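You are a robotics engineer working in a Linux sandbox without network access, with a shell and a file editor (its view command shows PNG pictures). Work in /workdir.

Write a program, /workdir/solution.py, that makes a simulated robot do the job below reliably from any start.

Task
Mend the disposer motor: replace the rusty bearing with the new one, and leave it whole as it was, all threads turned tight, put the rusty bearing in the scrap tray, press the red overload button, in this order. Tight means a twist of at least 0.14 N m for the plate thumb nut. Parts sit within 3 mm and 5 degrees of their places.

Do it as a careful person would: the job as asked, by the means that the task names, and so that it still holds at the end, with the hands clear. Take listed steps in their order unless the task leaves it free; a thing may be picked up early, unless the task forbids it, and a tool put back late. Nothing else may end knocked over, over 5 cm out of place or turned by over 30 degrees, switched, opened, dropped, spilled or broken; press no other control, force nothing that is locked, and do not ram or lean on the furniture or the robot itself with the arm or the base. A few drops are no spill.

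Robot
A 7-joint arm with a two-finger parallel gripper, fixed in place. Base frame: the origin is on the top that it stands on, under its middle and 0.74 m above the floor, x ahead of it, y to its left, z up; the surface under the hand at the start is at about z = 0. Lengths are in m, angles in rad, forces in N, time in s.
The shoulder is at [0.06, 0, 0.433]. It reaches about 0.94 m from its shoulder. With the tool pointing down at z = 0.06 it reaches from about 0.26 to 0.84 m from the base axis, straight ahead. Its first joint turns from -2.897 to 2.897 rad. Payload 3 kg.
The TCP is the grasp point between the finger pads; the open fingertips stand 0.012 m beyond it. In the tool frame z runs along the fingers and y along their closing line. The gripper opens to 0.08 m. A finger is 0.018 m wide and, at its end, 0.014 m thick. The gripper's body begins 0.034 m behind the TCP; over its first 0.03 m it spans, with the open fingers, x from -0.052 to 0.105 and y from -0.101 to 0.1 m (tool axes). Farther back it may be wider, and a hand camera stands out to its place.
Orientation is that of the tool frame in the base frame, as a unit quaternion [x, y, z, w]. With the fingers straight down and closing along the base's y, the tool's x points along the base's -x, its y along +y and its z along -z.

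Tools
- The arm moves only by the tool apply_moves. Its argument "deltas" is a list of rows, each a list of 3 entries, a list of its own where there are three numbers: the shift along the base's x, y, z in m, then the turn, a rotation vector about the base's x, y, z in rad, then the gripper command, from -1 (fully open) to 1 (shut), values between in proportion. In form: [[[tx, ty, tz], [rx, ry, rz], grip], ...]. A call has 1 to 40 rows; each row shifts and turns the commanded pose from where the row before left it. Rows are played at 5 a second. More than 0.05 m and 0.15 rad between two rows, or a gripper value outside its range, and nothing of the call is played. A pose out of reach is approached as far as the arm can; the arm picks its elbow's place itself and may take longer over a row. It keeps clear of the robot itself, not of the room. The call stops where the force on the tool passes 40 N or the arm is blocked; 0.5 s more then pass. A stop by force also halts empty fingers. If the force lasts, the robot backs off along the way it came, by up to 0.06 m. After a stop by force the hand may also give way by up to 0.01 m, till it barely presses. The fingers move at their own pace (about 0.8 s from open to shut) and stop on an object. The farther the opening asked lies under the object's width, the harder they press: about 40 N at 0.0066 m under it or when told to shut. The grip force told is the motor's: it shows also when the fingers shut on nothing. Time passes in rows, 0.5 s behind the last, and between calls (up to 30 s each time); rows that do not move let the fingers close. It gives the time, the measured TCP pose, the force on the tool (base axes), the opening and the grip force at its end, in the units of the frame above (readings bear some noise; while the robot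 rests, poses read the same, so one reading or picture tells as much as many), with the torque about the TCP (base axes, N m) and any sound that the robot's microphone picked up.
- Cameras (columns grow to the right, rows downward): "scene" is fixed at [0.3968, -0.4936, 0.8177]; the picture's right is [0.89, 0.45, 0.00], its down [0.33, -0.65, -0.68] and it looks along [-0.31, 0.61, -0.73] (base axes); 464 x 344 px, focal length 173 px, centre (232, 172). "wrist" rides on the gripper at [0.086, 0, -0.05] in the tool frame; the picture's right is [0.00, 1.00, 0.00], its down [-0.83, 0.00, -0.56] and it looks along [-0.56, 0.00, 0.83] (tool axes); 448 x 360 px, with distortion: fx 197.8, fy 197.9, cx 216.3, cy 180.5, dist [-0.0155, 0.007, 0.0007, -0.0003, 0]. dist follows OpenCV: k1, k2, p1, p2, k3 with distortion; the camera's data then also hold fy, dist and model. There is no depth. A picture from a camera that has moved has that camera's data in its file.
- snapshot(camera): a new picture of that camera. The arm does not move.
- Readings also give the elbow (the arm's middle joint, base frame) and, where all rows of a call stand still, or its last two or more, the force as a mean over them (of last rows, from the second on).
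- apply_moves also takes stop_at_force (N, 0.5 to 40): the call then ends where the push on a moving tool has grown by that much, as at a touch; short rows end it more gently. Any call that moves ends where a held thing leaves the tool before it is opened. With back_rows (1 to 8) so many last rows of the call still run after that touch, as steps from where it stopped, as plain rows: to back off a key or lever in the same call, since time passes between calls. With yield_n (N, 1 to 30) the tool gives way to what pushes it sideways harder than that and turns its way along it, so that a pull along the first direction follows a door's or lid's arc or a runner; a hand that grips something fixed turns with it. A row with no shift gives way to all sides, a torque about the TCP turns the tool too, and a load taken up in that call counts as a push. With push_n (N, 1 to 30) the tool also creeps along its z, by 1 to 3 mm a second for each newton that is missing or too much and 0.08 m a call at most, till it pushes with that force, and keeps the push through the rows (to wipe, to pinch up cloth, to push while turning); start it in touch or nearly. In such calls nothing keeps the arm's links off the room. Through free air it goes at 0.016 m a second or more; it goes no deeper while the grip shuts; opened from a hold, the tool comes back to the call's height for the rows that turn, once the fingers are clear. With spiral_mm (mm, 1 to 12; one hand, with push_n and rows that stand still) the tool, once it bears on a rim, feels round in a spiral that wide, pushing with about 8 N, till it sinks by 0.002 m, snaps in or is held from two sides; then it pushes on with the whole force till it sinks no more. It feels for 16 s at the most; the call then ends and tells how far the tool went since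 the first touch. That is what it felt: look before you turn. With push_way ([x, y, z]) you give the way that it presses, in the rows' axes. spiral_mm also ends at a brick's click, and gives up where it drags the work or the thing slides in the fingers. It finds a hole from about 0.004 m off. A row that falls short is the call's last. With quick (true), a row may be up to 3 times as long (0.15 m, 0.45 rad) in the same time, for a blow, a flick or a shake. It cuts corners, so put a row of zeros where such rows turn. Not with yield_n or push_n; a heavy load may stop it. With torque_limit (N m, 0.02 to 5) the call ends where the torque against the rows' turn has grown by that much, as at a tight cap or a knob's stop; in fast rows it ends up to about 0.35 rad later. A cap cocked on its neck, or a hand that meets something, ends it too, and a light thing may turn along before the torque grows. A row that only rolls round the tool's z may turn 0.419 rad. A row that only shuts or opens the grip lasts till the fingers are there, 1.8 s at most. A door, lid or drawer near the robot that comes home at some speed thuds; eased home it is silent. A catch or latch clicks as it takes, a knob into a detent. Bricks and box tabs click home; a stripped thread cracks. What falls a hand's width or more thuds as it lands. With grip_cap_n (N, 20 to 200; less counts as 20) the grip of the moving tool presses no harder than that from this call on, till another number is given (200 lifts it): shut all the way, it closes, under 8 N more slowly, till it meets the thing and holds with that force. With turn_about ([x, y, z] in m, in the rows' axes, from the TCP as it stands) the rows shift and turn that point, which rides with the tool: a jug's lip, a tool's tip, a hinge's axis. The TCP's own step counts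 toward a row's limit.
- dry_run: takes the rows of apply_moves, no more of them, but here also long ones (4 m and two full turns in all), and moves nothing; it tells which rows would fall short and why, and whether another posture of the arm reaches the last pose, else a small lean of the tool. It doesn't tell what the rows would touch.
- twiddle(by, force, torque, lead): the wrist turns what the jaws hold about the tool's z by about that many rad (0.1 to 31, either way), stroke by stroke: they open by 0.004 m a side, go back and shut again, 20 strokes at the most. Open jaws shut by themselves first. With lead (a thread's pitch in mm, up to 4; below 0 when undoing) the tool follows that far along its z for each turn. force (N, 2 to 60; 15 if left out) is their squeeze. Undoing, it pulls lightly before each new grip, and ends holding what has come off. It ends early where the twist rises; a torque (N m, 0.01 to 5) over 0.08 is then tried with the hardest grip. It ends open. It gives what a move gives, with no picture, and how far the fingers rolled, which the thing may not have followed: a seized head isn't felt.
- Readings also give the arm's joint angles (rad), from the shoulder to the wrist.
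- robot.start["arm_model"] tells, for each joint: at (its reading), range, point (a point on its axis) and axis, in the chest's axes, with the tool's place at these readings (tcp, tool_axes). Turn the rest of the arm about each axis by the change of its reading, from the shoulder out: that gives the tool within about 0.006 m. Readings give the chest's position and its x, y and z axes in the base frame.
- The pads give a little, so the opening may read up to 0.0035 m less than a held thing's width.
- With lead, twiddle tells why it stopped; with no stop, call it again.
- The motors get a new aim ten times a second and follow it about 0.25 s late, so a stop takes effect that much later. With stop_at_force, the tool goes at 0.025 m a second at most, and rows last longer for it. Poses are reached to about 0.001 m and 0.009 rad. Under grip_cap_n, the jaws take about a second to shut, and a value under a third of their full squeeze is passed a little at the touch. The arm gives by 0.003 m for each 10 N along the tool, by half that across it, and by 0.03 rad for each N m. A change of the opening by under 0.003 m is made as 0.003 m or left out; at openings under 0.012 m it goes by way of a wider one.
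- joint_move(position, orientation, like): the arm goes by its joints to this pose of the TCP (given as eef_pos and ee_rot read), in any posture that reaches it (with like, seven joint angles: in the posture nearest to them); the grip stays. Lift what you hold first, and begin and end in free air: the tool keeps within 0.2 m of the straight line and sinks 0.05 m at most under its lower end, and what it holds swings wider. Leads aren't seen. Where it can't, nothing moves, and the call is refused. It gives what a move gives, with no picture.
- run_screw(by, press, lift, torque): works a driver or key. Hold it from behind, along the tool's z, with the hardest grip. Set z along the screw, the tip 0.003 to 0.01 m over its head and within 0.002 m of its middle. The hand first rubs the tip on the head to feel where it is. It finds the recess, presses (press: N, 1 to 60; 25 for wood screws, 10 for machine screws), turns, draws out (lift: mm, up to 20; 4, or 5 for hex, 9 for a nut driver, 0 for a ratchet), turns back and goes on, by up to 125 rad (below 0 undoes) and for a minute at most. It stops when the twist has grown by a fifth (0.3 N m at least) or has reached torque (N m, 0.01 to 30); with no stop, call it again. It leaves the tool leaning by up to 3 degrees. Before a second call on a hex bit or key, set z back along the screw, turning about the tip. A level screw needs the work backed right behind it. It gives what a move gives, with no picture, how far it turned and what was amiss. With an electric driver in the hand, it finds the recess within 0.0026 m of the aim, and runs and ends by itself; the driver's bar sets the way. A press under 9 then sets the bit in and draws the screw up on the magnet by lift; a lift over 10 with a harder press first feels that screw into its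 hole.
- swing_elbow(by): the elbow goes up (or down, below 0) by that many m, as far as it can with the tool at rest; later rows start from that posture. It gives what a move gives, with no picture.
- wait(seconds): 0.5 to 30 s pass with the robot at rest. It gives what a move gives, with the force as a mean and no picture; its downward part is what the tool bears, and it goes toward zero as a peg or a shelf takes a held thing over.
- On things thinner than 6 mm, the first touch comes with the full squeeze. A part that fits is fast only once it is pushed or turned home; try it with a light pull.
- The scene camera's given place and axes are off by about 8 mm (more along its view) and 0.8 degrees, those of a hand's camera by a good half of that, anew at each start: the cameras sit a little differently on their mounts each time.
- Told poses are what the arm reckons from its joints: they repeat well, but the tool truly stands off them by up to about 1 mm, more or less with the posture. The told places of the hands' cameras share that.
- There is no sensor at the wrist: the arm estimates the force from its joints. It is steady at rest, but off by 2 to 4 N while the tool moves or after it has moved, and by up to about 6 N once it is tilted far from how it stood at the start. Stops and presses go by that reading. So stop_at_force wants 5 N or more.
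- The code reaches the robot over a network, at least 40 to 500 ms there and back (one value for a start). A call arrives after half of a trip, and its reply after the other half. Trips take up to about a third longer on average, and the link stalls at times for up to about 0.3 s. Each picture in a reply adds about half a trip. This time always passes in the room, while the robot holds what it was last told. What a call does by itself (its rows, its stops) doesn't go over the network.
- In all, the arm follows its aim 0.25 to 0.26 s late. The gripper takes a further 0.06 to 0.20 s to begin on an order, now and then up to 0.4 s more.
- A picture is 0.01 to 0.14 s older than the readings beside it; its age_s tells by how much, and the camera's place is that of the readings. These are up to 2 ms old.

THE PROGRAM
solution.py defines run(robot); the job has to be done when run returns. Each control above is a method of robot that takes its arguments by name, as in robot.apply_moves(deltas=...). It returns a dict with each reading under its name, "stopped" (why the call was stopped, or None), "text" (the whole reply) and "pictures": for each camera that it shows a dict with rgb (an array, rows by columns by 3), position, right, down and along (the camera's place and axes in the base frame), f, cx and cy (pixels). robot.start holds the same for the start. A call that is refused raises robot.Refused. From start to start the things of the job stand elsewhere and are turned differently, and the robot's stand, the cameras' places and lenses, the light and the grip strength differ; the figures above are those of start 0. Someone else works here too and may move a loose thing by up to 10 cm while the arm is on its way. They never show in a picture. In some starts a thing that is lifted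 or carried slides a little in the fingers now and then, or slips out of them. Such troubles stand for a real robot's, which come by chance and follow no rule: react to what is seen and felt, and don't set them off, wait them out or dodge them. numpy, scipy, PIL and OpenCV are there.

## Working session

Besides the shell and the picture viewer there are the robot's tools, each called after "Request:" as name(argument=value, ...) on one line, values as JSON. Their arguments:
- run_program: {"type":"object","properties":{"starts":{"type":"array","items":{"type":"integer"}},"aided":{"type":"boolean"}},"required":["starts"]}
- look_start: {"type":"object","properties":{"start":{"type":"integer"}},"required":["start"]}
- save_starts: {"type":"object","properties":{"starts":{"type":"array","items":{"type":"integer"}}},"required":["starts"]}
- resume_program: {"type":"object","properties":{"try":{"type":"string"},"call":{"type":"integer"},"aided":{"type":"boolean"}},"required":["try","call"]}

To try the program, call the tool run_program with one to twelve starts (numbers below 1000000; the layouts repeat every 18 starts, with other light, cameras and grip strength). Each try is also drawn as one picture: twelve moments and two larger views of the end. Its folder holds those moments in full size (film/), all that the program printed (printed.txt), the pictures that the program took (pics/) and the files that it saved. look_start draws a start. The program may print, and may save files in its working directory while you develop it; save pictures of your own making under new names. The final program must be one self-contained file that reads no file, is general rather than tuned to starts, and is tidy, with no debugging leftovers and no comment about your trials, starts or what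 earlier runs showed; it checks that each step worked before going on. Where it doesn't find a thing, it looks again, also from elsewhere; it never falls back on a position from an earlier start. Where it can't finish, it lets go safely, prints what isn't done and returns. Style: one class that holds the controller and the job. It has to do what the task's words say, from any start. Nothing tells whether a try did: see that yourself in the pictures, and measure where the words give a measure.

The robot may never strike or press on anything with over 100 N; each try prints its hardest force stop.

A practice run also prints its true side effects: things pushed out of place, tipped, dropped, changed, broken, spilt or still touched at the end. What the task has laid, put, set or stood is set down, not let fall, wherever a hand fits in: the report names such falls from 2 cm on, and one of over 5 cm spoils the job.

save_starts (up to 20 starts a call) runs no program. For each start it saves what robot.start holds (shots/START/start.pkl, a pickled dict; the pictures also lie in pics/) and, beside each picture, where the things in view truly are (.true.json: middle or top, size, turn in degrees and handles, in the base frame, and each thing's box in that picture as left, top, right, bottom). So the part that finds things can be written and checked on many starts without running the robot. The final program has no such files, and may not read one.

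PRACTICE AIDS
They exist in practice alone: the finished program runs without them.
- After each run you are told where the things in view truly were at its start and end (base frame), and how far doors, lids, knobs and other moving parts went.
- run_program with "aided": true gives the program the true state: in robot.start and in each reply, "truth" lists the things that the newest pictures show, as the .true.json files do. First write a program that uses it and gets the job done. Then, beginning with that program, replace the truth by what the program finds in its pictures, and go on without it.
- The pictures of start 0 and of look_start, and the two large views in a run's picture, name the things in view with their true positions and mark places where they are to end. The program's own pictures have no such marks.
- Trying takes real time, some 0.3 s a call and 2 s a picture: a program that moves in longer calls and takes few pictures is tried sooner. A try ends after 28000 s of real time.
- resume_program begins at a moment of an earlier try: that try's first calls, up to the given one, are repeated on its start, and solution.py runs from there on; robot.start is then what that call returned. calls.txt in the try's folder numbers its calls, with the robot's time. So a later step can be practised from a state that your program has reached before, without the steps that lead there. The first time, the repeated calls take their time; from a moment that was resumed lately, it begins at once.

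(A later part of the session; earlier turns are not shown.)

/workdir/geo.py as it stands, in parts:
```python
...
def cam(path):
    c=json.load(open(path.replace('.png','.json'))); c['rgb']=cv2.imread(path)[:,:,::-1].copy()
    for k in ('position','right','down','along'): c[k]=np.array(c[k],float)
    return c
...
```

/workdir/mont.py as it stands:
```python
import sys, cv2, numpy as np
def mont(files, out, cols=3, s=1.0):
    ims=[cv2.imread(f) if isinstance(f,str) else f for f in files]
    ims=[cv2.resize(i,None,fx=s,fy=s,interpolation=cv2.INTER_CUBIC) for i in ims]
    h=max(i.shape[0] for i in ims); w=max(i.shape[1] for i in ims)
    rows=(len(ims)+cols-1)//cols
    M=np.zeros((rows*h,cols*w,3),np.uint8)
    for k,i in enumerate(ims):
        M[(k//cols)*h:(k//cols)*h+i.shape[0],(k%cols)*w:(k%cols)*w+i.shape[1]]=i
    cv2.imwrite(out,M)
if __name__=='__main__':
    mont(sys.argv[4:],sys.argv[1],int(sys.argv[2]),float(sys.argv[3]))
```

View /workdir/v/a.png

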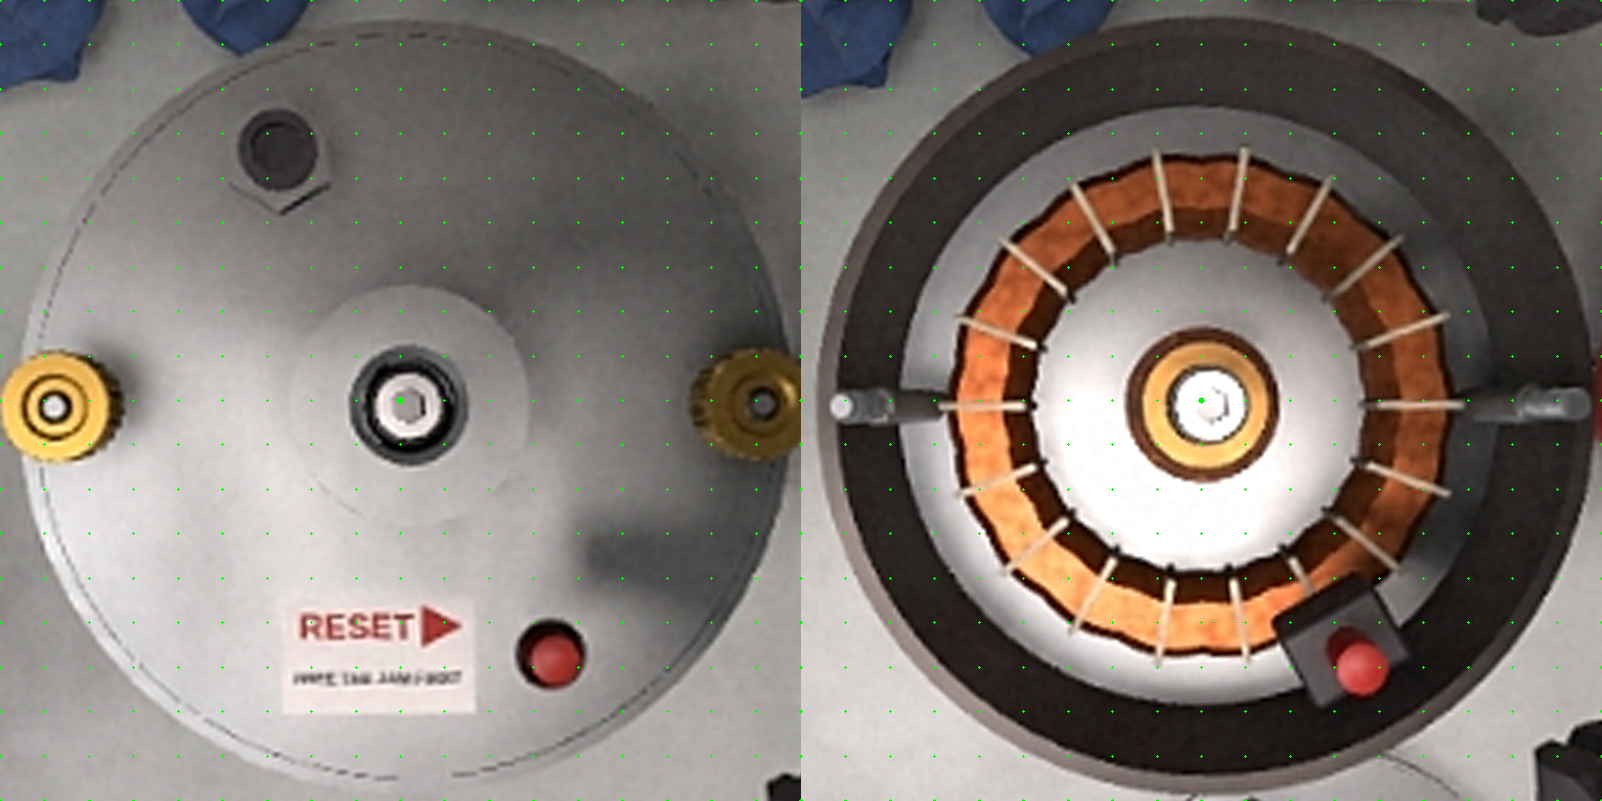

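```bash
mkdir -p /workdir/src; cd /workdir; cat > src/20_vision.py <<'E'
    # ------------------------------------------------------------------ pictures

    @staticmethod
    def develop(picture, gap=0.08):
        """A picture with its colour cast removed, as Lab and as hue and saturation."""
        rgb = picture["rgb"].astype(np.float32) / 255
        soft = cv2.GaussianBlur(rgb, (0, 0), 1.5)[::3, ::3].reshape(-1, 3)
        top = soft.max(1)
        grey = soft[(top > 0.15) & (top < 0.95) & (top - soft.min(1) < 0.3 * top)]
        if len(grey) > 200:
            rgb = rgb / np.median(grey / grey.mean(1, keepdims=True), axis=0).astype(np.float32)
        rgb = np.clip(rgb, 0, 1)
        hsv = cv2.cvtColor(cv2.GaussianBlur(rgb, (0, 0), 0.7), cv2.COLOR_RGB2HSV)
        return {
            "lab": cv2.GaussianBlur(cv2.cvtColor(rgb, cv2.COLOR_RGB2Lab), (0, 0), 0.6),
            "hsv": hsv,
            "axes": Rotation.from_matrix(
                np.column_stack([picture[k] for k in ("right", "down", "along")])).as_matrix(),
            "origin": np.array(picture["position"], float),
            "focal": (picture["f"], picture.get("fy", picture["f"])),
            "centre": (picture["cx"], picture["cy"]),
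            "dist": picture.get("dist", np.zeros(5)),
            "gap": gap,
        }

    def camera(self, view, mount=None):
        """The camera's true place and axes: the told ones with the mount's error taken out."""
        if view["gap"] is None:
            return view["origin"], view["axes"]
        mount = self.mount if mount is None else mount
        return (view["origin"] + view["axes"] @ mount[:3],
                view["axes"] @ Rotation.from_rotvec(mount[3:]).as_matrix())

    def project(self, view, points, mount=None):
        origin, axes = self.camera(view, mount)
        local = (np.asarray(points) - origin) @ axes
        depth = np.maximum(local[..., 2], 1e-4)
        x, y = np.clip(local[..., 0] / depth, -3, 3), np.clip(local[..., 1] / depth, -3, 3)
        k1, k2, p1, p2, k3 = view["dist"]
        rr = x * x + y * y
        scale = 1 + rr * (k1 + rr * (k2 + rr * k3))
        u = x * scale + 2 * p1 * x * y + p2 * (rr + 2 * x * x)
        v = y * scale + 2 * p2 * x * y + p1 * (rr + 2 * y * y)
        return np.stack([u, v], -1) * view["focal"] + view["centre"]

    @staticmethod
    def in_sight(view, pixels):
        """Which pixels lie inside the picture and clear of the fingers."""
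        rows, cols = view["lab"].shape[:2]
        u, v = pixels[..., 0], pixels[..., 1]
        seen = (u > 3) & (u < cols - 4) & (v > 3) & (v < rows - 4)
        if view["gap"] is not None:
            x = np.abs(u - view["centre"][0]) / view["focal"][0]
            y = (v - view["centre"][1]) / view["focal"][1]
            inner = 5 * view["gap"]
            fingers = (y > 0.28) & (x > inner - 0.07) & (x < inner + 0.24 + 1.3 * (y - 0.28))
            seen &= ~fingers & (y < 0.78)
        return seen

    @staticmethod
    def sample(image, pixels):
        """The image's values at these pixels, interpolated."""
        flat = pixels.reshape(-1, 2).astype(np.float32)
        count = len(flat)
        flat = np.resize(flat, (count // 1024 + 1, 1024, 2))
        values = cv2.remap(image, flat, None, cv2.INTER_LINEAR, borderMode=cv2.BORDER_REPLICATE)
        return values.reshape(-1, *image.shape[2:])[:count].reshape(pixels.shape[:-1] + image.shape[2:])

    @staticmethod
    def tint(view, colour):
        """How well each pixel has the named colour, from 0 to 1."""
        hue, spread, least = COLOURS[colour]
        h, s, v = cv2.split(view["hsv"])
        off = np.abs((h - hue + 180) % 360 - 180)
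        return (np.clip((spread - off) / 5 + 1, 0, 1) * np.clip((s - least) / 0.12 + 1, 0, 1)
                * np.clip(v / 0.05 - 1, 0, 1)).astype(np.float32)

    # ------------------------------------------------------------------ outlines

    @staticmethod
    def outline(shape):
        """Points along a shape's edges and the edges' directions, in the shape's frame."""
        points, tangents = [], []
        for x, y, z, radius in shape["circles"]:
            angle = np.linspace(0, 2 * np.pi, int(np.clip(radius * 3500, 28, 130)), endpoint=False)
            cos, sin = np.cos(angle), np.sin(angle)
            points.append(np.column_stack([x + radius * cos, y + radius * sin, z + 0 * cos]))
            tangents.append(np.column_stack([-sin, cos, 0 * cos]))
        for x0, x1, y0, y1, z in shape.get("boxes", ()):
            corners = np.array([[x0, y0, z], [x1, y0, z], [x1, y1, z], [x0, y1, z]])
            for start, side in zip(corners, np.roll(corners, -1, 0) - corners):
                length = np.linalg.norm(side)
                share = np.linspace(0.07, 0.93, int(np.clip(length * 400, 8, 30)))
                points.append(start + share[:, None] * side)
                tangents.append(np.tile(side / length, (len(share), 1)))
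        return np.vstack(points), np.vstack(tangents)

    @staticmethod
    def turn(pose):
        """The rotation of a pose [x, y, z, yaw, tilt about x, tilt about y]."""
        return (Rotation.from_rotvec([pose[4], pose[5], 0]) * Rotation.from_euler("z", pose[3])).as_matrix()

    def placed(self, pose, points):
        return np.asarray(points) @ self.turn(pose).T + pose[:3]

    def edges(self, view, shape, pose, mount=None, held=False):
        """The outline points that the view can show, with their pixels and the normals there."""
        points, tangents = self.outline(shape)
        eye = (self.camera(view, mount)[0] - pose[:3]) @ self.turn(pose)
        seen = np.ones(len(points), bool)
        slope = (eye - points)[:, :2] / np.maximum(eye[2] - points[:, 2:], 1e-4)
        for x, y, low, high, radius in shape["solids"]:
            first = np.maximum(low - points[:, 2], 0.0003)
            last = high - points[:, 2]
            offset = points[:, :2] - (x, y)
            rise = np.clip(-(offset * slope).sum(1) / ((slope ** 2).sum(1) + 1e-9), first, last)
            seen &= (last < first) | (np.linalg.norm(offset + slope * rise[:, None], axis=1) > radius)
        pixels = self.project(view, self.placed(pose, points), mount)
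        along = self.project(view, self.placed(pose, points + 1e-4 * tangents), mount) - pixels
        normals = along[:, ::-1] * (1, -1) / (np.linalg.norm(along, axis=1, keepdims=True) + 1e-12)
        if held:
            seen &= (np.abs(normals[:, 1]) > 0.45) | (np.hypot(*points[:, :2].T) < 0.4 * view["gap"])
        else:
            seen &= self.in_sight(view, pixels)
        return points[seen], pixels[seen], normals[seen]

    def contrast(self, view, pixels, normals, reach):
        """The colour step across each pixel along its normal, per pixel of distance."""
        step = self.sample(view["lab"], pixels + reach * normals) - self.sample(view["lab"], pixels - reach * normals)
        return np.linalg.norm(step, axis=-1) / (2 * reach)

    def snap(self, view, shape, pose, spread, step, held=False):
        """The pose, shifted within the spread, at which the outline lies best on the picture's edges."""
        points, _, normals = self.edges(view, shape, pose, held=held)
        if len(points) < 12:
            return pose
        thin = slice(None, None, len(points) // 220 + 1)
        points, normals = self.placed(pose, points[thin]), normals[thin]
        ticks = [np.arange(-int(s / step), int(s / step) + 1) * step for s in spread]
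        shifts = np.stack(np.meshgrid(*ticks), -1).reshape(-1, 3)
        if held:
            shifts = shifts @ view["tool"].T
        pixels = self.project(view, points + shifts[:, None])
        score = np.tanh(self.contrast(view, pixels, normals, 1.0) / 4).mean(1)
        return pose + np.r_[shifts[np.argmax(score)], 0, 0, 0]

    def measure(self, view, shape, pose, reach, mount=None, held=False):
        """For each outline point, the nearest clear edge of the picture along its normal."""
        points, pixels, normals = self.edges(view, shape, pose, mount, held)
        if not len(points):
            return points, pixels, normals, np.zeros(0)
        offsets = np.arange(-reach - 0.5, reach + 0.6, 0.5)
        across = pixels[:, None] + offsets[:, None] * normals[:, None]
        steps = self.contrast(view, across, normals[:, None], 0.6)
        peak = (steps[:, 1:-1] >= steps[:, :-2]) & (steps[:, 1:-1] > steps[:, 2:])
        merit = peak * np.tanh(steps[:, 1:-1] / 8) * np.exp(-0.5 * (offsets[1:-1] / (0.6 * reach)) ** 2)
        index = np.arange(len(points))
        best = merit.argmax(1)
        before, top, after = (steps[index, best + k] for k in range(3))
        exact = offsets[best + 1] + 0.25 * np.clip((after - before) / (2 * top - before - after + 1e-6), -1, 1)
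        weight = peak[index, best] * np.clip((top - 0.8) / 2.5, 0, 1)
        return points, pixels + exact[:, None] * normals, normals, weight

    def fit(self, views, shape, pose, slack, reaches=(3, 2, 1.5, 1.5), mount_slack=np.zeros(6), held=False):
        """Fits a shape's pose, and the camera's mount if that has slack, to the edges in the views.

        Returns the pose, the mount and the share of the outline that lies on an edge.
        """
        start = np.r_[pose, self.mount]
        slack = np.r_[slack, mount_slack]
        basis = np.eye(12)
        if held:
            tool = views[0]["tool"]
            basis[:3, :3], basis[4:6, 4:6] = tool, tool[:2, :2]
        basis = (basis * slack)[:, slack > 0]
        unknown = np.zeros(basis.shape[1])
        share = 0.0
        for reach in reaches:
            state = start + basis @ unknown
            found = [self.measure(view, shape, state[:6], reach, state[6:], held) for view in views]
            weight = np.concatenate([f[3] for f in found])
            if len(weight) < 12:
                return pose, self.mount, 0.0

            def misses(values):
                trial = start + basis @ values
                return np.concatenate([
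                    ((self.project(view, self.placed(trial[:6], f[0]), trial[6:]) - f[1]) * f[2]).sum(1)
                    for view, f in zip(views, found)])

            miss = misses(unknown)
            slopes = np.column_stack([(misses(unknown + 0.01 * e) - miss) / 0.01 for e in np.eye(len(unknown))])
            for _ in range(6):
                firm = weight / (1 + (miss / (0.22 * reach)) ** 2) / EDGE_NOISE ** 2
                change = -np.linalg.solve(slopes.T @ (firm[:, None] * slopes) + np.eye(len(unknown)),
                                          slopes.T @ (firm * miss) + unknown)
                unknown, miss = unknown + change, miss + slopes @ change
            share = float(np.mean(weight * (np.abs(miss) < 0.7)))
        state = start + basis @ unknown
        return state[:6], state[6:], share
E
cat > dev.py <<'E'
import numpy as np, cv2, pickle, glob
from scipy.spatial.transform import Rotation
from mont import mont
def build(extra=''):
    ns={}
    src='import numpy as np, cv2\nfrom scipy.spatial.transform import Rotation\nEDGE_NOISE=1.0\n'+extra+'\nclass M:\n    mount=np.zeros(6)\n'+open('src/20_vision.py').read()
    exec(src,ns); return ns['M']
def draw(M,view,rgb,shape,pose,S=3,held=False,box=None,mount=None):
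    im=cv2.resize(rgb[:,:,::-1],None,fx=S,fy=S,interpolation=cv2.INTER_CUBIC)
    _,px,_=M.edges(view,shape,pose,mount,held=held)
    for p in px: cv2.circle(im,tuple(np.round((p+.5)*S-.5).astype(int)),1,(0,255,0),-1)
    if box is not None:
        c=px.mean(0) if len(px) else np.array([216,180]); a=np.clip((c-box/2).astype(int),0,[448-box,360-box])*S; im=im[a[1]:a[1]+box*S,a[0]:a[0]+box*S]
    return im
E
cat > t1.py <<'E'
from dev import *
import json,time
M=build()()
sh=dict(circles=[(0,0,.1535,.081),(0,0,.169,.0225),(0,0,.154,.0225),(0,0,.169,.011),(.03,-.052,.154,.007),(.069,0,.166,.0105),(-.069,0,.166,.0105)],
 boxes=[(-.026,.014,-.065,-.041,.1542),(-.095,.095,-.09,.09,.012)],
 solids=[(0,0,.012,.153,.0805),(0,0,.154,.169,.0222),(.069,0,.154,.166,.0103),(-.069,0,.154,.166,.0103),(.03,-.052,.15,.159,.005)])
ims=[];out=[]
for f in sorted(glob.glob('runs/010*/shots.pkl')):
    st,shots=pickle.load(open(f,'rb')); t=[t for t in st['truth'] if t['name'].startswith('jammed')][0]
    pose=np.array([*t['centre'][:2],0,np.radians(t['yaw']),0,0]); M.mount=np.zeros(6)
    pics=[s[2]['pictures']['wrist'] for s in shots[2:]]; V=[M.develop(p) for p in pics]
    t0=time.time(); P=[]
    for v in V:
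        p=M.snap(v,sh,pose,(.012,.012,.014),.002); p,_,q=M.fit([v],sh,p,[.01,.01,.01,.05,.02,.02]); P.append(p)
    from scipy.optimize import least_squares
    pts=M.outline(sh)[0][::10]
    tg=[M.project(v,M.placed(p,pts)) for v,p in zip(V,P)]
    def res(x): return np.concatenate([(M.project(v,M.placed(np.r_[x[:2],0,x[2],0,0],pts),x[3:])-t).ravel() for v,t in zip(V,tg)])
    x=least_squares(res,np.r_[pose[:2],pose[3],np.zeros(6)],loss='cauchy',x_scale=.01).x
    M.mount=x[3:]
    p,mt,q=M.fit(V,sh,np.r_[x[:2],0,x[2],0,0],[.01,.01,0,.05,.002,.002],mount_slack=[.01]*3+[.02]*3); M.mount=mt
    print(f[5:16],((p-pose)*1000).round(1),(mt*1000).round(1),round(q,2),round(time.time()-t0,1))
    out.append((V,p,mt))
    if len(ims)<6: k=len(ims)%4; ims.append(draw(M,V[k],pics[k]['rgb'],sh,p,2,box=264))
pickle.dump(out,open('cal.pkl','wb'))
mont(ims,'v/a.png',3)
E
python3 t1.py
```

```text
010_start18 [ 0.6  0.1  0.  38.5  0.3  0.1] [ -7.2  -3.5  -0.8  -2.6  16.5 -30.5] 0.67 0.7
010_start19 [-0.1 -1.1  0.   9.8 -1.1  0.5] [ 1.1 -2.8 -5.1  3.2  4.2 -6.3] 0.69 0.4
010_start20 [  0.3  -1.1   0.  -55.   -1.1  -1. ] [  2.9  -0.6   2.7  -4.1 -19.2  35. ] 0.63 0.5
010_start22 [ 0.2  0.4  0.   6.4 -0.2  0.7] [-1.8 -1.6  3.3 -8.5  0.  -3.5] 0.65 0.4
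010_start23 [-0.   0.2  0.  64.1 -0.6  0.2] [ -4.8  -1.9   1.2  -5.6  29.6 -55.8] 0.67 0.5
010_start24 [  0.4  -0.3   0.  -82.7  -0.9  -1. ] [  9.6   1.2  -0.9   0.2 -42.2  70.5] 0.67 0.5
010_start27 [  0.5   0.1   0.  -40.    1.2   0.7] [  2.5  -1.7   3.   -0.9 -13.6  39.1] 0.67 0.6
010_start28 [-0.9  0.1  0.  49.9 -0.6  1.1] [ -6.2  -0.6   3.7  -5.   27.1 -44.1] 0.66 0.6
010_start29 [ -0.7   0.8   0.  -37.7   0.5  -0.1] [  3.    3.9   8.4  -1.  -13.1  21. ] 0.65 0.7
010_start32 [ 1.5  0.9  0.  -5.6  2.5 -0.3] [ 0.8 -0.9  7.   1.7 -3.1  8.7] 0.65 0.5
010_start33 [ 2.000e-01 -1.000e-01  0.000e+00  1.953e+02  6.000e-01  4.000e-01] [ -11.7   -2.     8.6    5.7  104.4 -153.2] 0.62 0.5
010_start34 [   0.    -1.1    0.  -110.4   -1.6    1.1] [  7.3  -7.   -2.9   2.5 -56.8  87.5] 0.66 0.5
```

View /workdir/v/a.png

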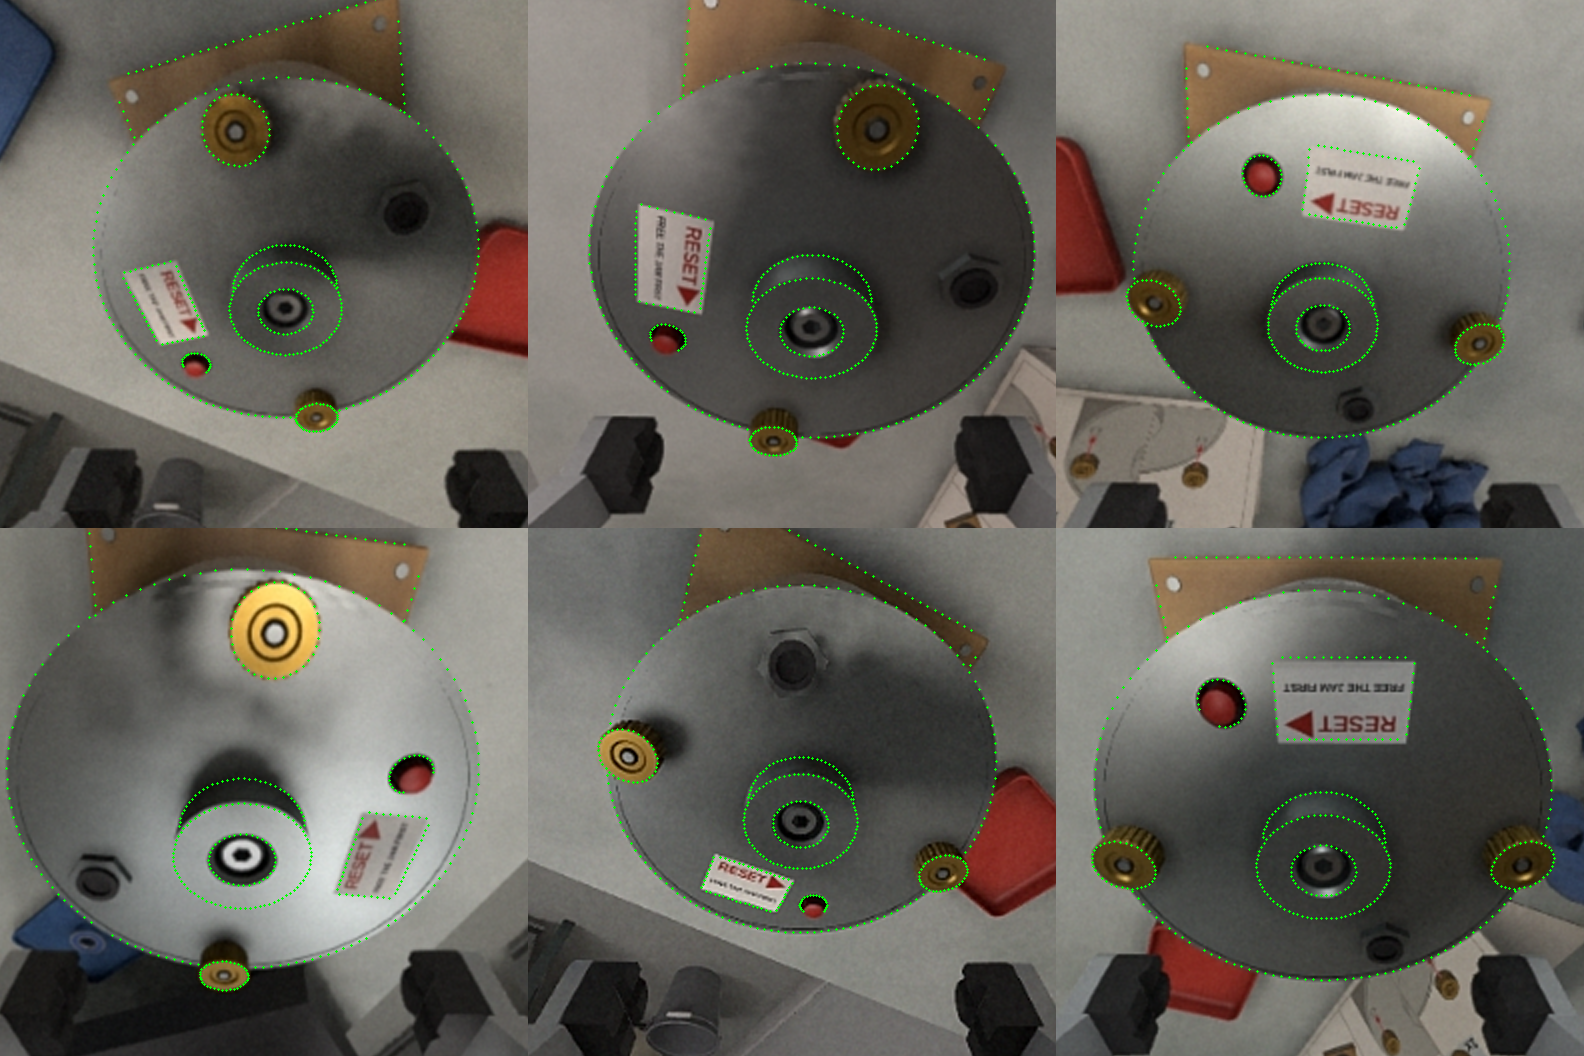

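```bash
cd /workdir; cat > t1.py <<'E'
from dev import *
import json,time
from scipy.optimize import least_squares
M=build()()
def mk(d):
    return dict(circles=[(0,0,d['rz'],d['rr']),(0,0,d['bz'],d['br']),(0,0,.154,d['fr']),(0,0,d['bz'],d['hr']),(d['ux'],d['uy'],.154,d['ur']),(d['nx'],0,d['nz'],d['nr']),(-d['nx'],0,d['nz'],d['nr']),(d['gx'],d['gy'],d['gz'],d['gr'])],
 boxes=[(d['l0'],d['l1'],d['l2'],d['l3'],.1543),(-d['wx'],d['wx'],-d['wy'],d['wy'],d['wz'])],
 solids=[(0,0,.012,.152,.0805),(0,0,.154,.1685,.022),(.069,0,.154,.165,.010),(-.069,0,.154,.165,.010),(.03,-.052,.15,.159,.005)])
d=dict(rz=.1535,rr=.081,bz=.169,br=.0225,fr=.0225,hr=.011,ux=.03,uy=-.052,ur=.007,nx=.069,nz=.166,nr=.0105,l0=-.026,l1=.014,l2=-.065,l3=-.041,wx=.095,wy=.09,wz=.012,gx=-.025,gy=.05,gz=.162,gr=.008)
S=[]
sh=mk(d)
for f in sorted(glob.glob('runs/010*/shots.pkl')):
    st,shots=pickle.load(open(f,'rb')); t=[t for t in st['truth'] if t['name'].startswith('jammed')][0]
    pose=np.array([*t['centre'][:2],0,np.radians(t['yaw']),0,0]); M.mount=np.zeros(6)
    pics=[s[2]['pictures']['wrist'] for s in shots]; V=[M.develop(p) for p in pics]
    P=[]
    for v in V:
        p=M.snap(v,sh,pose,(.012,.012,.014),.002); p,_,q=M.fit([v],sh,p,[.01,.01,.01,.05,.02,.02]); P.append(p)
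    pts=M.outline(sh)[0][::10]
    tg=[M.project(v,M.placed(p,pts)) for v,p in zip(V,P)]
    def res(x): return np.concatenate([(M.project(v,M.placed(np.r_[x[:2],0,x[2],0,0],pts),x[3:])-t).ravel() for v,t in zip(V,tg)]+[x[3:]/.005])
    x=least_squares(res,np.r_[pose[:2],pose[3],np.zeros(6)],loss='cauchy',x_scale=.01).x
    S.append([V,np.r_[x[:2],0,x[2],0,0],x[3:],pose,f])
keys=list(d)
for it in range(4):
    sh=mk(d); A=[];b=[];W=[]
    P0=M.outline(sh)[0]
    dP=[]
    for k in keys:
        e=dict(d); e[k]+=1e-7; P1=M.outline(mk(e))[0]
        dP.append((P1-P0)/1e-7 if len(P1)==len(P0) else (P0-M.outline(mk(dict(d,**{k:d[k]-1e-7})))[0])/1e-7)
    from scipy.spatial import cKDTree
    tree=cKDTree(P0)
    for s in S:
        M.mount=s[2]; s[1],s[2],q=M.fit(s[0],sh,s[1],[.01,.01,0.002*(it==3),.05,.002,.002],mount_slack=[.01]*3+[.02]*3,reaches=(2,1.5,1.5)); M.mount=s[2]
        if it==3: print(s[4][5:16],((s[1]-s[3])*1000).round(1),(s[2]*1000).round(1),round(q,2))
        for v in s[0]:
            pts,tg,n,w=M.measure(v,sh,s[1],2); idx=tree.query(pts)[1]
            pr=M.project(v,M.placed(s[1],pts)); r=((pr-tg)*n).sum(1)
            A.append(np.column_stack([((M.project(v,M.placed(s[1],pts+1e-5*q[idx]))-pr)*n).sum(1)/1e-5 for q in dP])); b.append(r);W.append(w)
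    A=np.vstack(A);b=np.concatenate(b);W=np.concatenate(W); x=np.zeros(len(keys))
    for _ in range(20):
        w=W/(1+((b+A@x)/.35)**2); x=-np.linalg.solve(A.T@(w[:,None]*A)+np.eye(len(x))*1e5,A.T@(w*b))
    for k,e in zip(keys,x): d[k]+=e
    print({k:round(float(v)*1000,2) for k,v in d.items()}) if it>1 else 0
pickle.dump(S,open('cal.pkl','wb'))
E
python3 t1.py
```

```text
{'rz': 153.99, 'rr': 80.91, 'bz': 169.12, 'br': 23.03, 'fr': 22.99, 'hr': 11.15, 'ux': 29.97, 'uy': -52.05, 'ur': 7.07, 'nx': 68.97, 'nz': 165.65, 'nr': 10.52, 'l0': -26.06, 'l1': 14.12, 'l2': -64.07, 'l3': -39.89, 'wx': 94.61, 'wy': 89.76, 'wz': 16.94, 'gx': -25.96, 'gy': 52.0, 'gz': 159.47, 'gr': 8.16}
010_start18 [ 0.4 -0.   0.2  5.6 -0.4  0.9] [-4.3 -3.7 -1.  -3.5 -1.5 -2.3] 0.77
010_start19 [-0.2 -1.2  0.6 -0.2 -1.6  1.4] [ 2.2 -2.6 -5.5  2.6 -2.8  1.4] 0.78
010_start20 [ 0.4 -1.2  0.2 -4.7 -1.3 -0.7] [-1.4 -0.7  2.5 -5.2  9.3 -6.4] 0.76
010_start22 [ 0.2  0.4  0.7  3.3 -0.4  1.1] [-1.4 -1.4  2.6 -9.3 -2.7 -1.4] 0.77
010_start23 [-0.1  0.1  0.7 -4.  -1.   1.1] [  1.4  -1.7   0.5  -5.8 -10.   -0.2] 0.8
010_start24 [ 0.3 -0.4  1.6 12.2 -1.  -0.7] [ 1.1  1.3 -2.6 -1.7 12.9 -7.3] 0.79
010_start27 [ 0.3 -0.   1.2  2.8  0.8  1.5] [-1.2 -1.   2.  -0.6 10.8  3.3] 0.79
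010_start28 [-0.9 -0.   0.3  2.6 -1.3  0.9] [-2.2 -0.8  3.4 -5.4  0.8 -5.3] 0.78
010_start29 [-0.7  0.7  0.3 -8.6  0.2  0.1] [ 0.7  4.1  8.1 -1.   3.5 -2.5] 0.78
010_start32 [ 1.7  0.7  0.8  0.1  1.7 -1.3] [ 0.6 -0.8  6.3 -0.3 -1.4  3.7] 0.79
010_start33 [ 0.1 -0.3  1.   3.3 -1.1  0.9] [ 4.3 -2.1  7.3  5.5 -3.1  7.1] 0.74
010_start34 [ 0.2 -1.3  1.4  0.7 -2.7  0.8] [-3.2 -6.6 -4.3  1.6  6.  -5.1] 0.78
{'rz': 153.93, 'rr': 80.92, 'bz': 169.12, 'br': 23.03, 'fr': 22.99, 'hr': 11.14, 'ux': 29.98, 'uy': -52.04, 'ur': 7.07, 'nx': 68.96, 'nz': 165.64, 'nr': 10.52, 'l0': -26.06, 'l1': 14.11, 'l2': -64.06, 'l3': -39.9, 'wx': 94.69, 'wy': 89.85, 'wz': 16.75, 'gx': -25.96, 'gy': 52.0, 'gz': 159.38, 'gr': 8.17}
```

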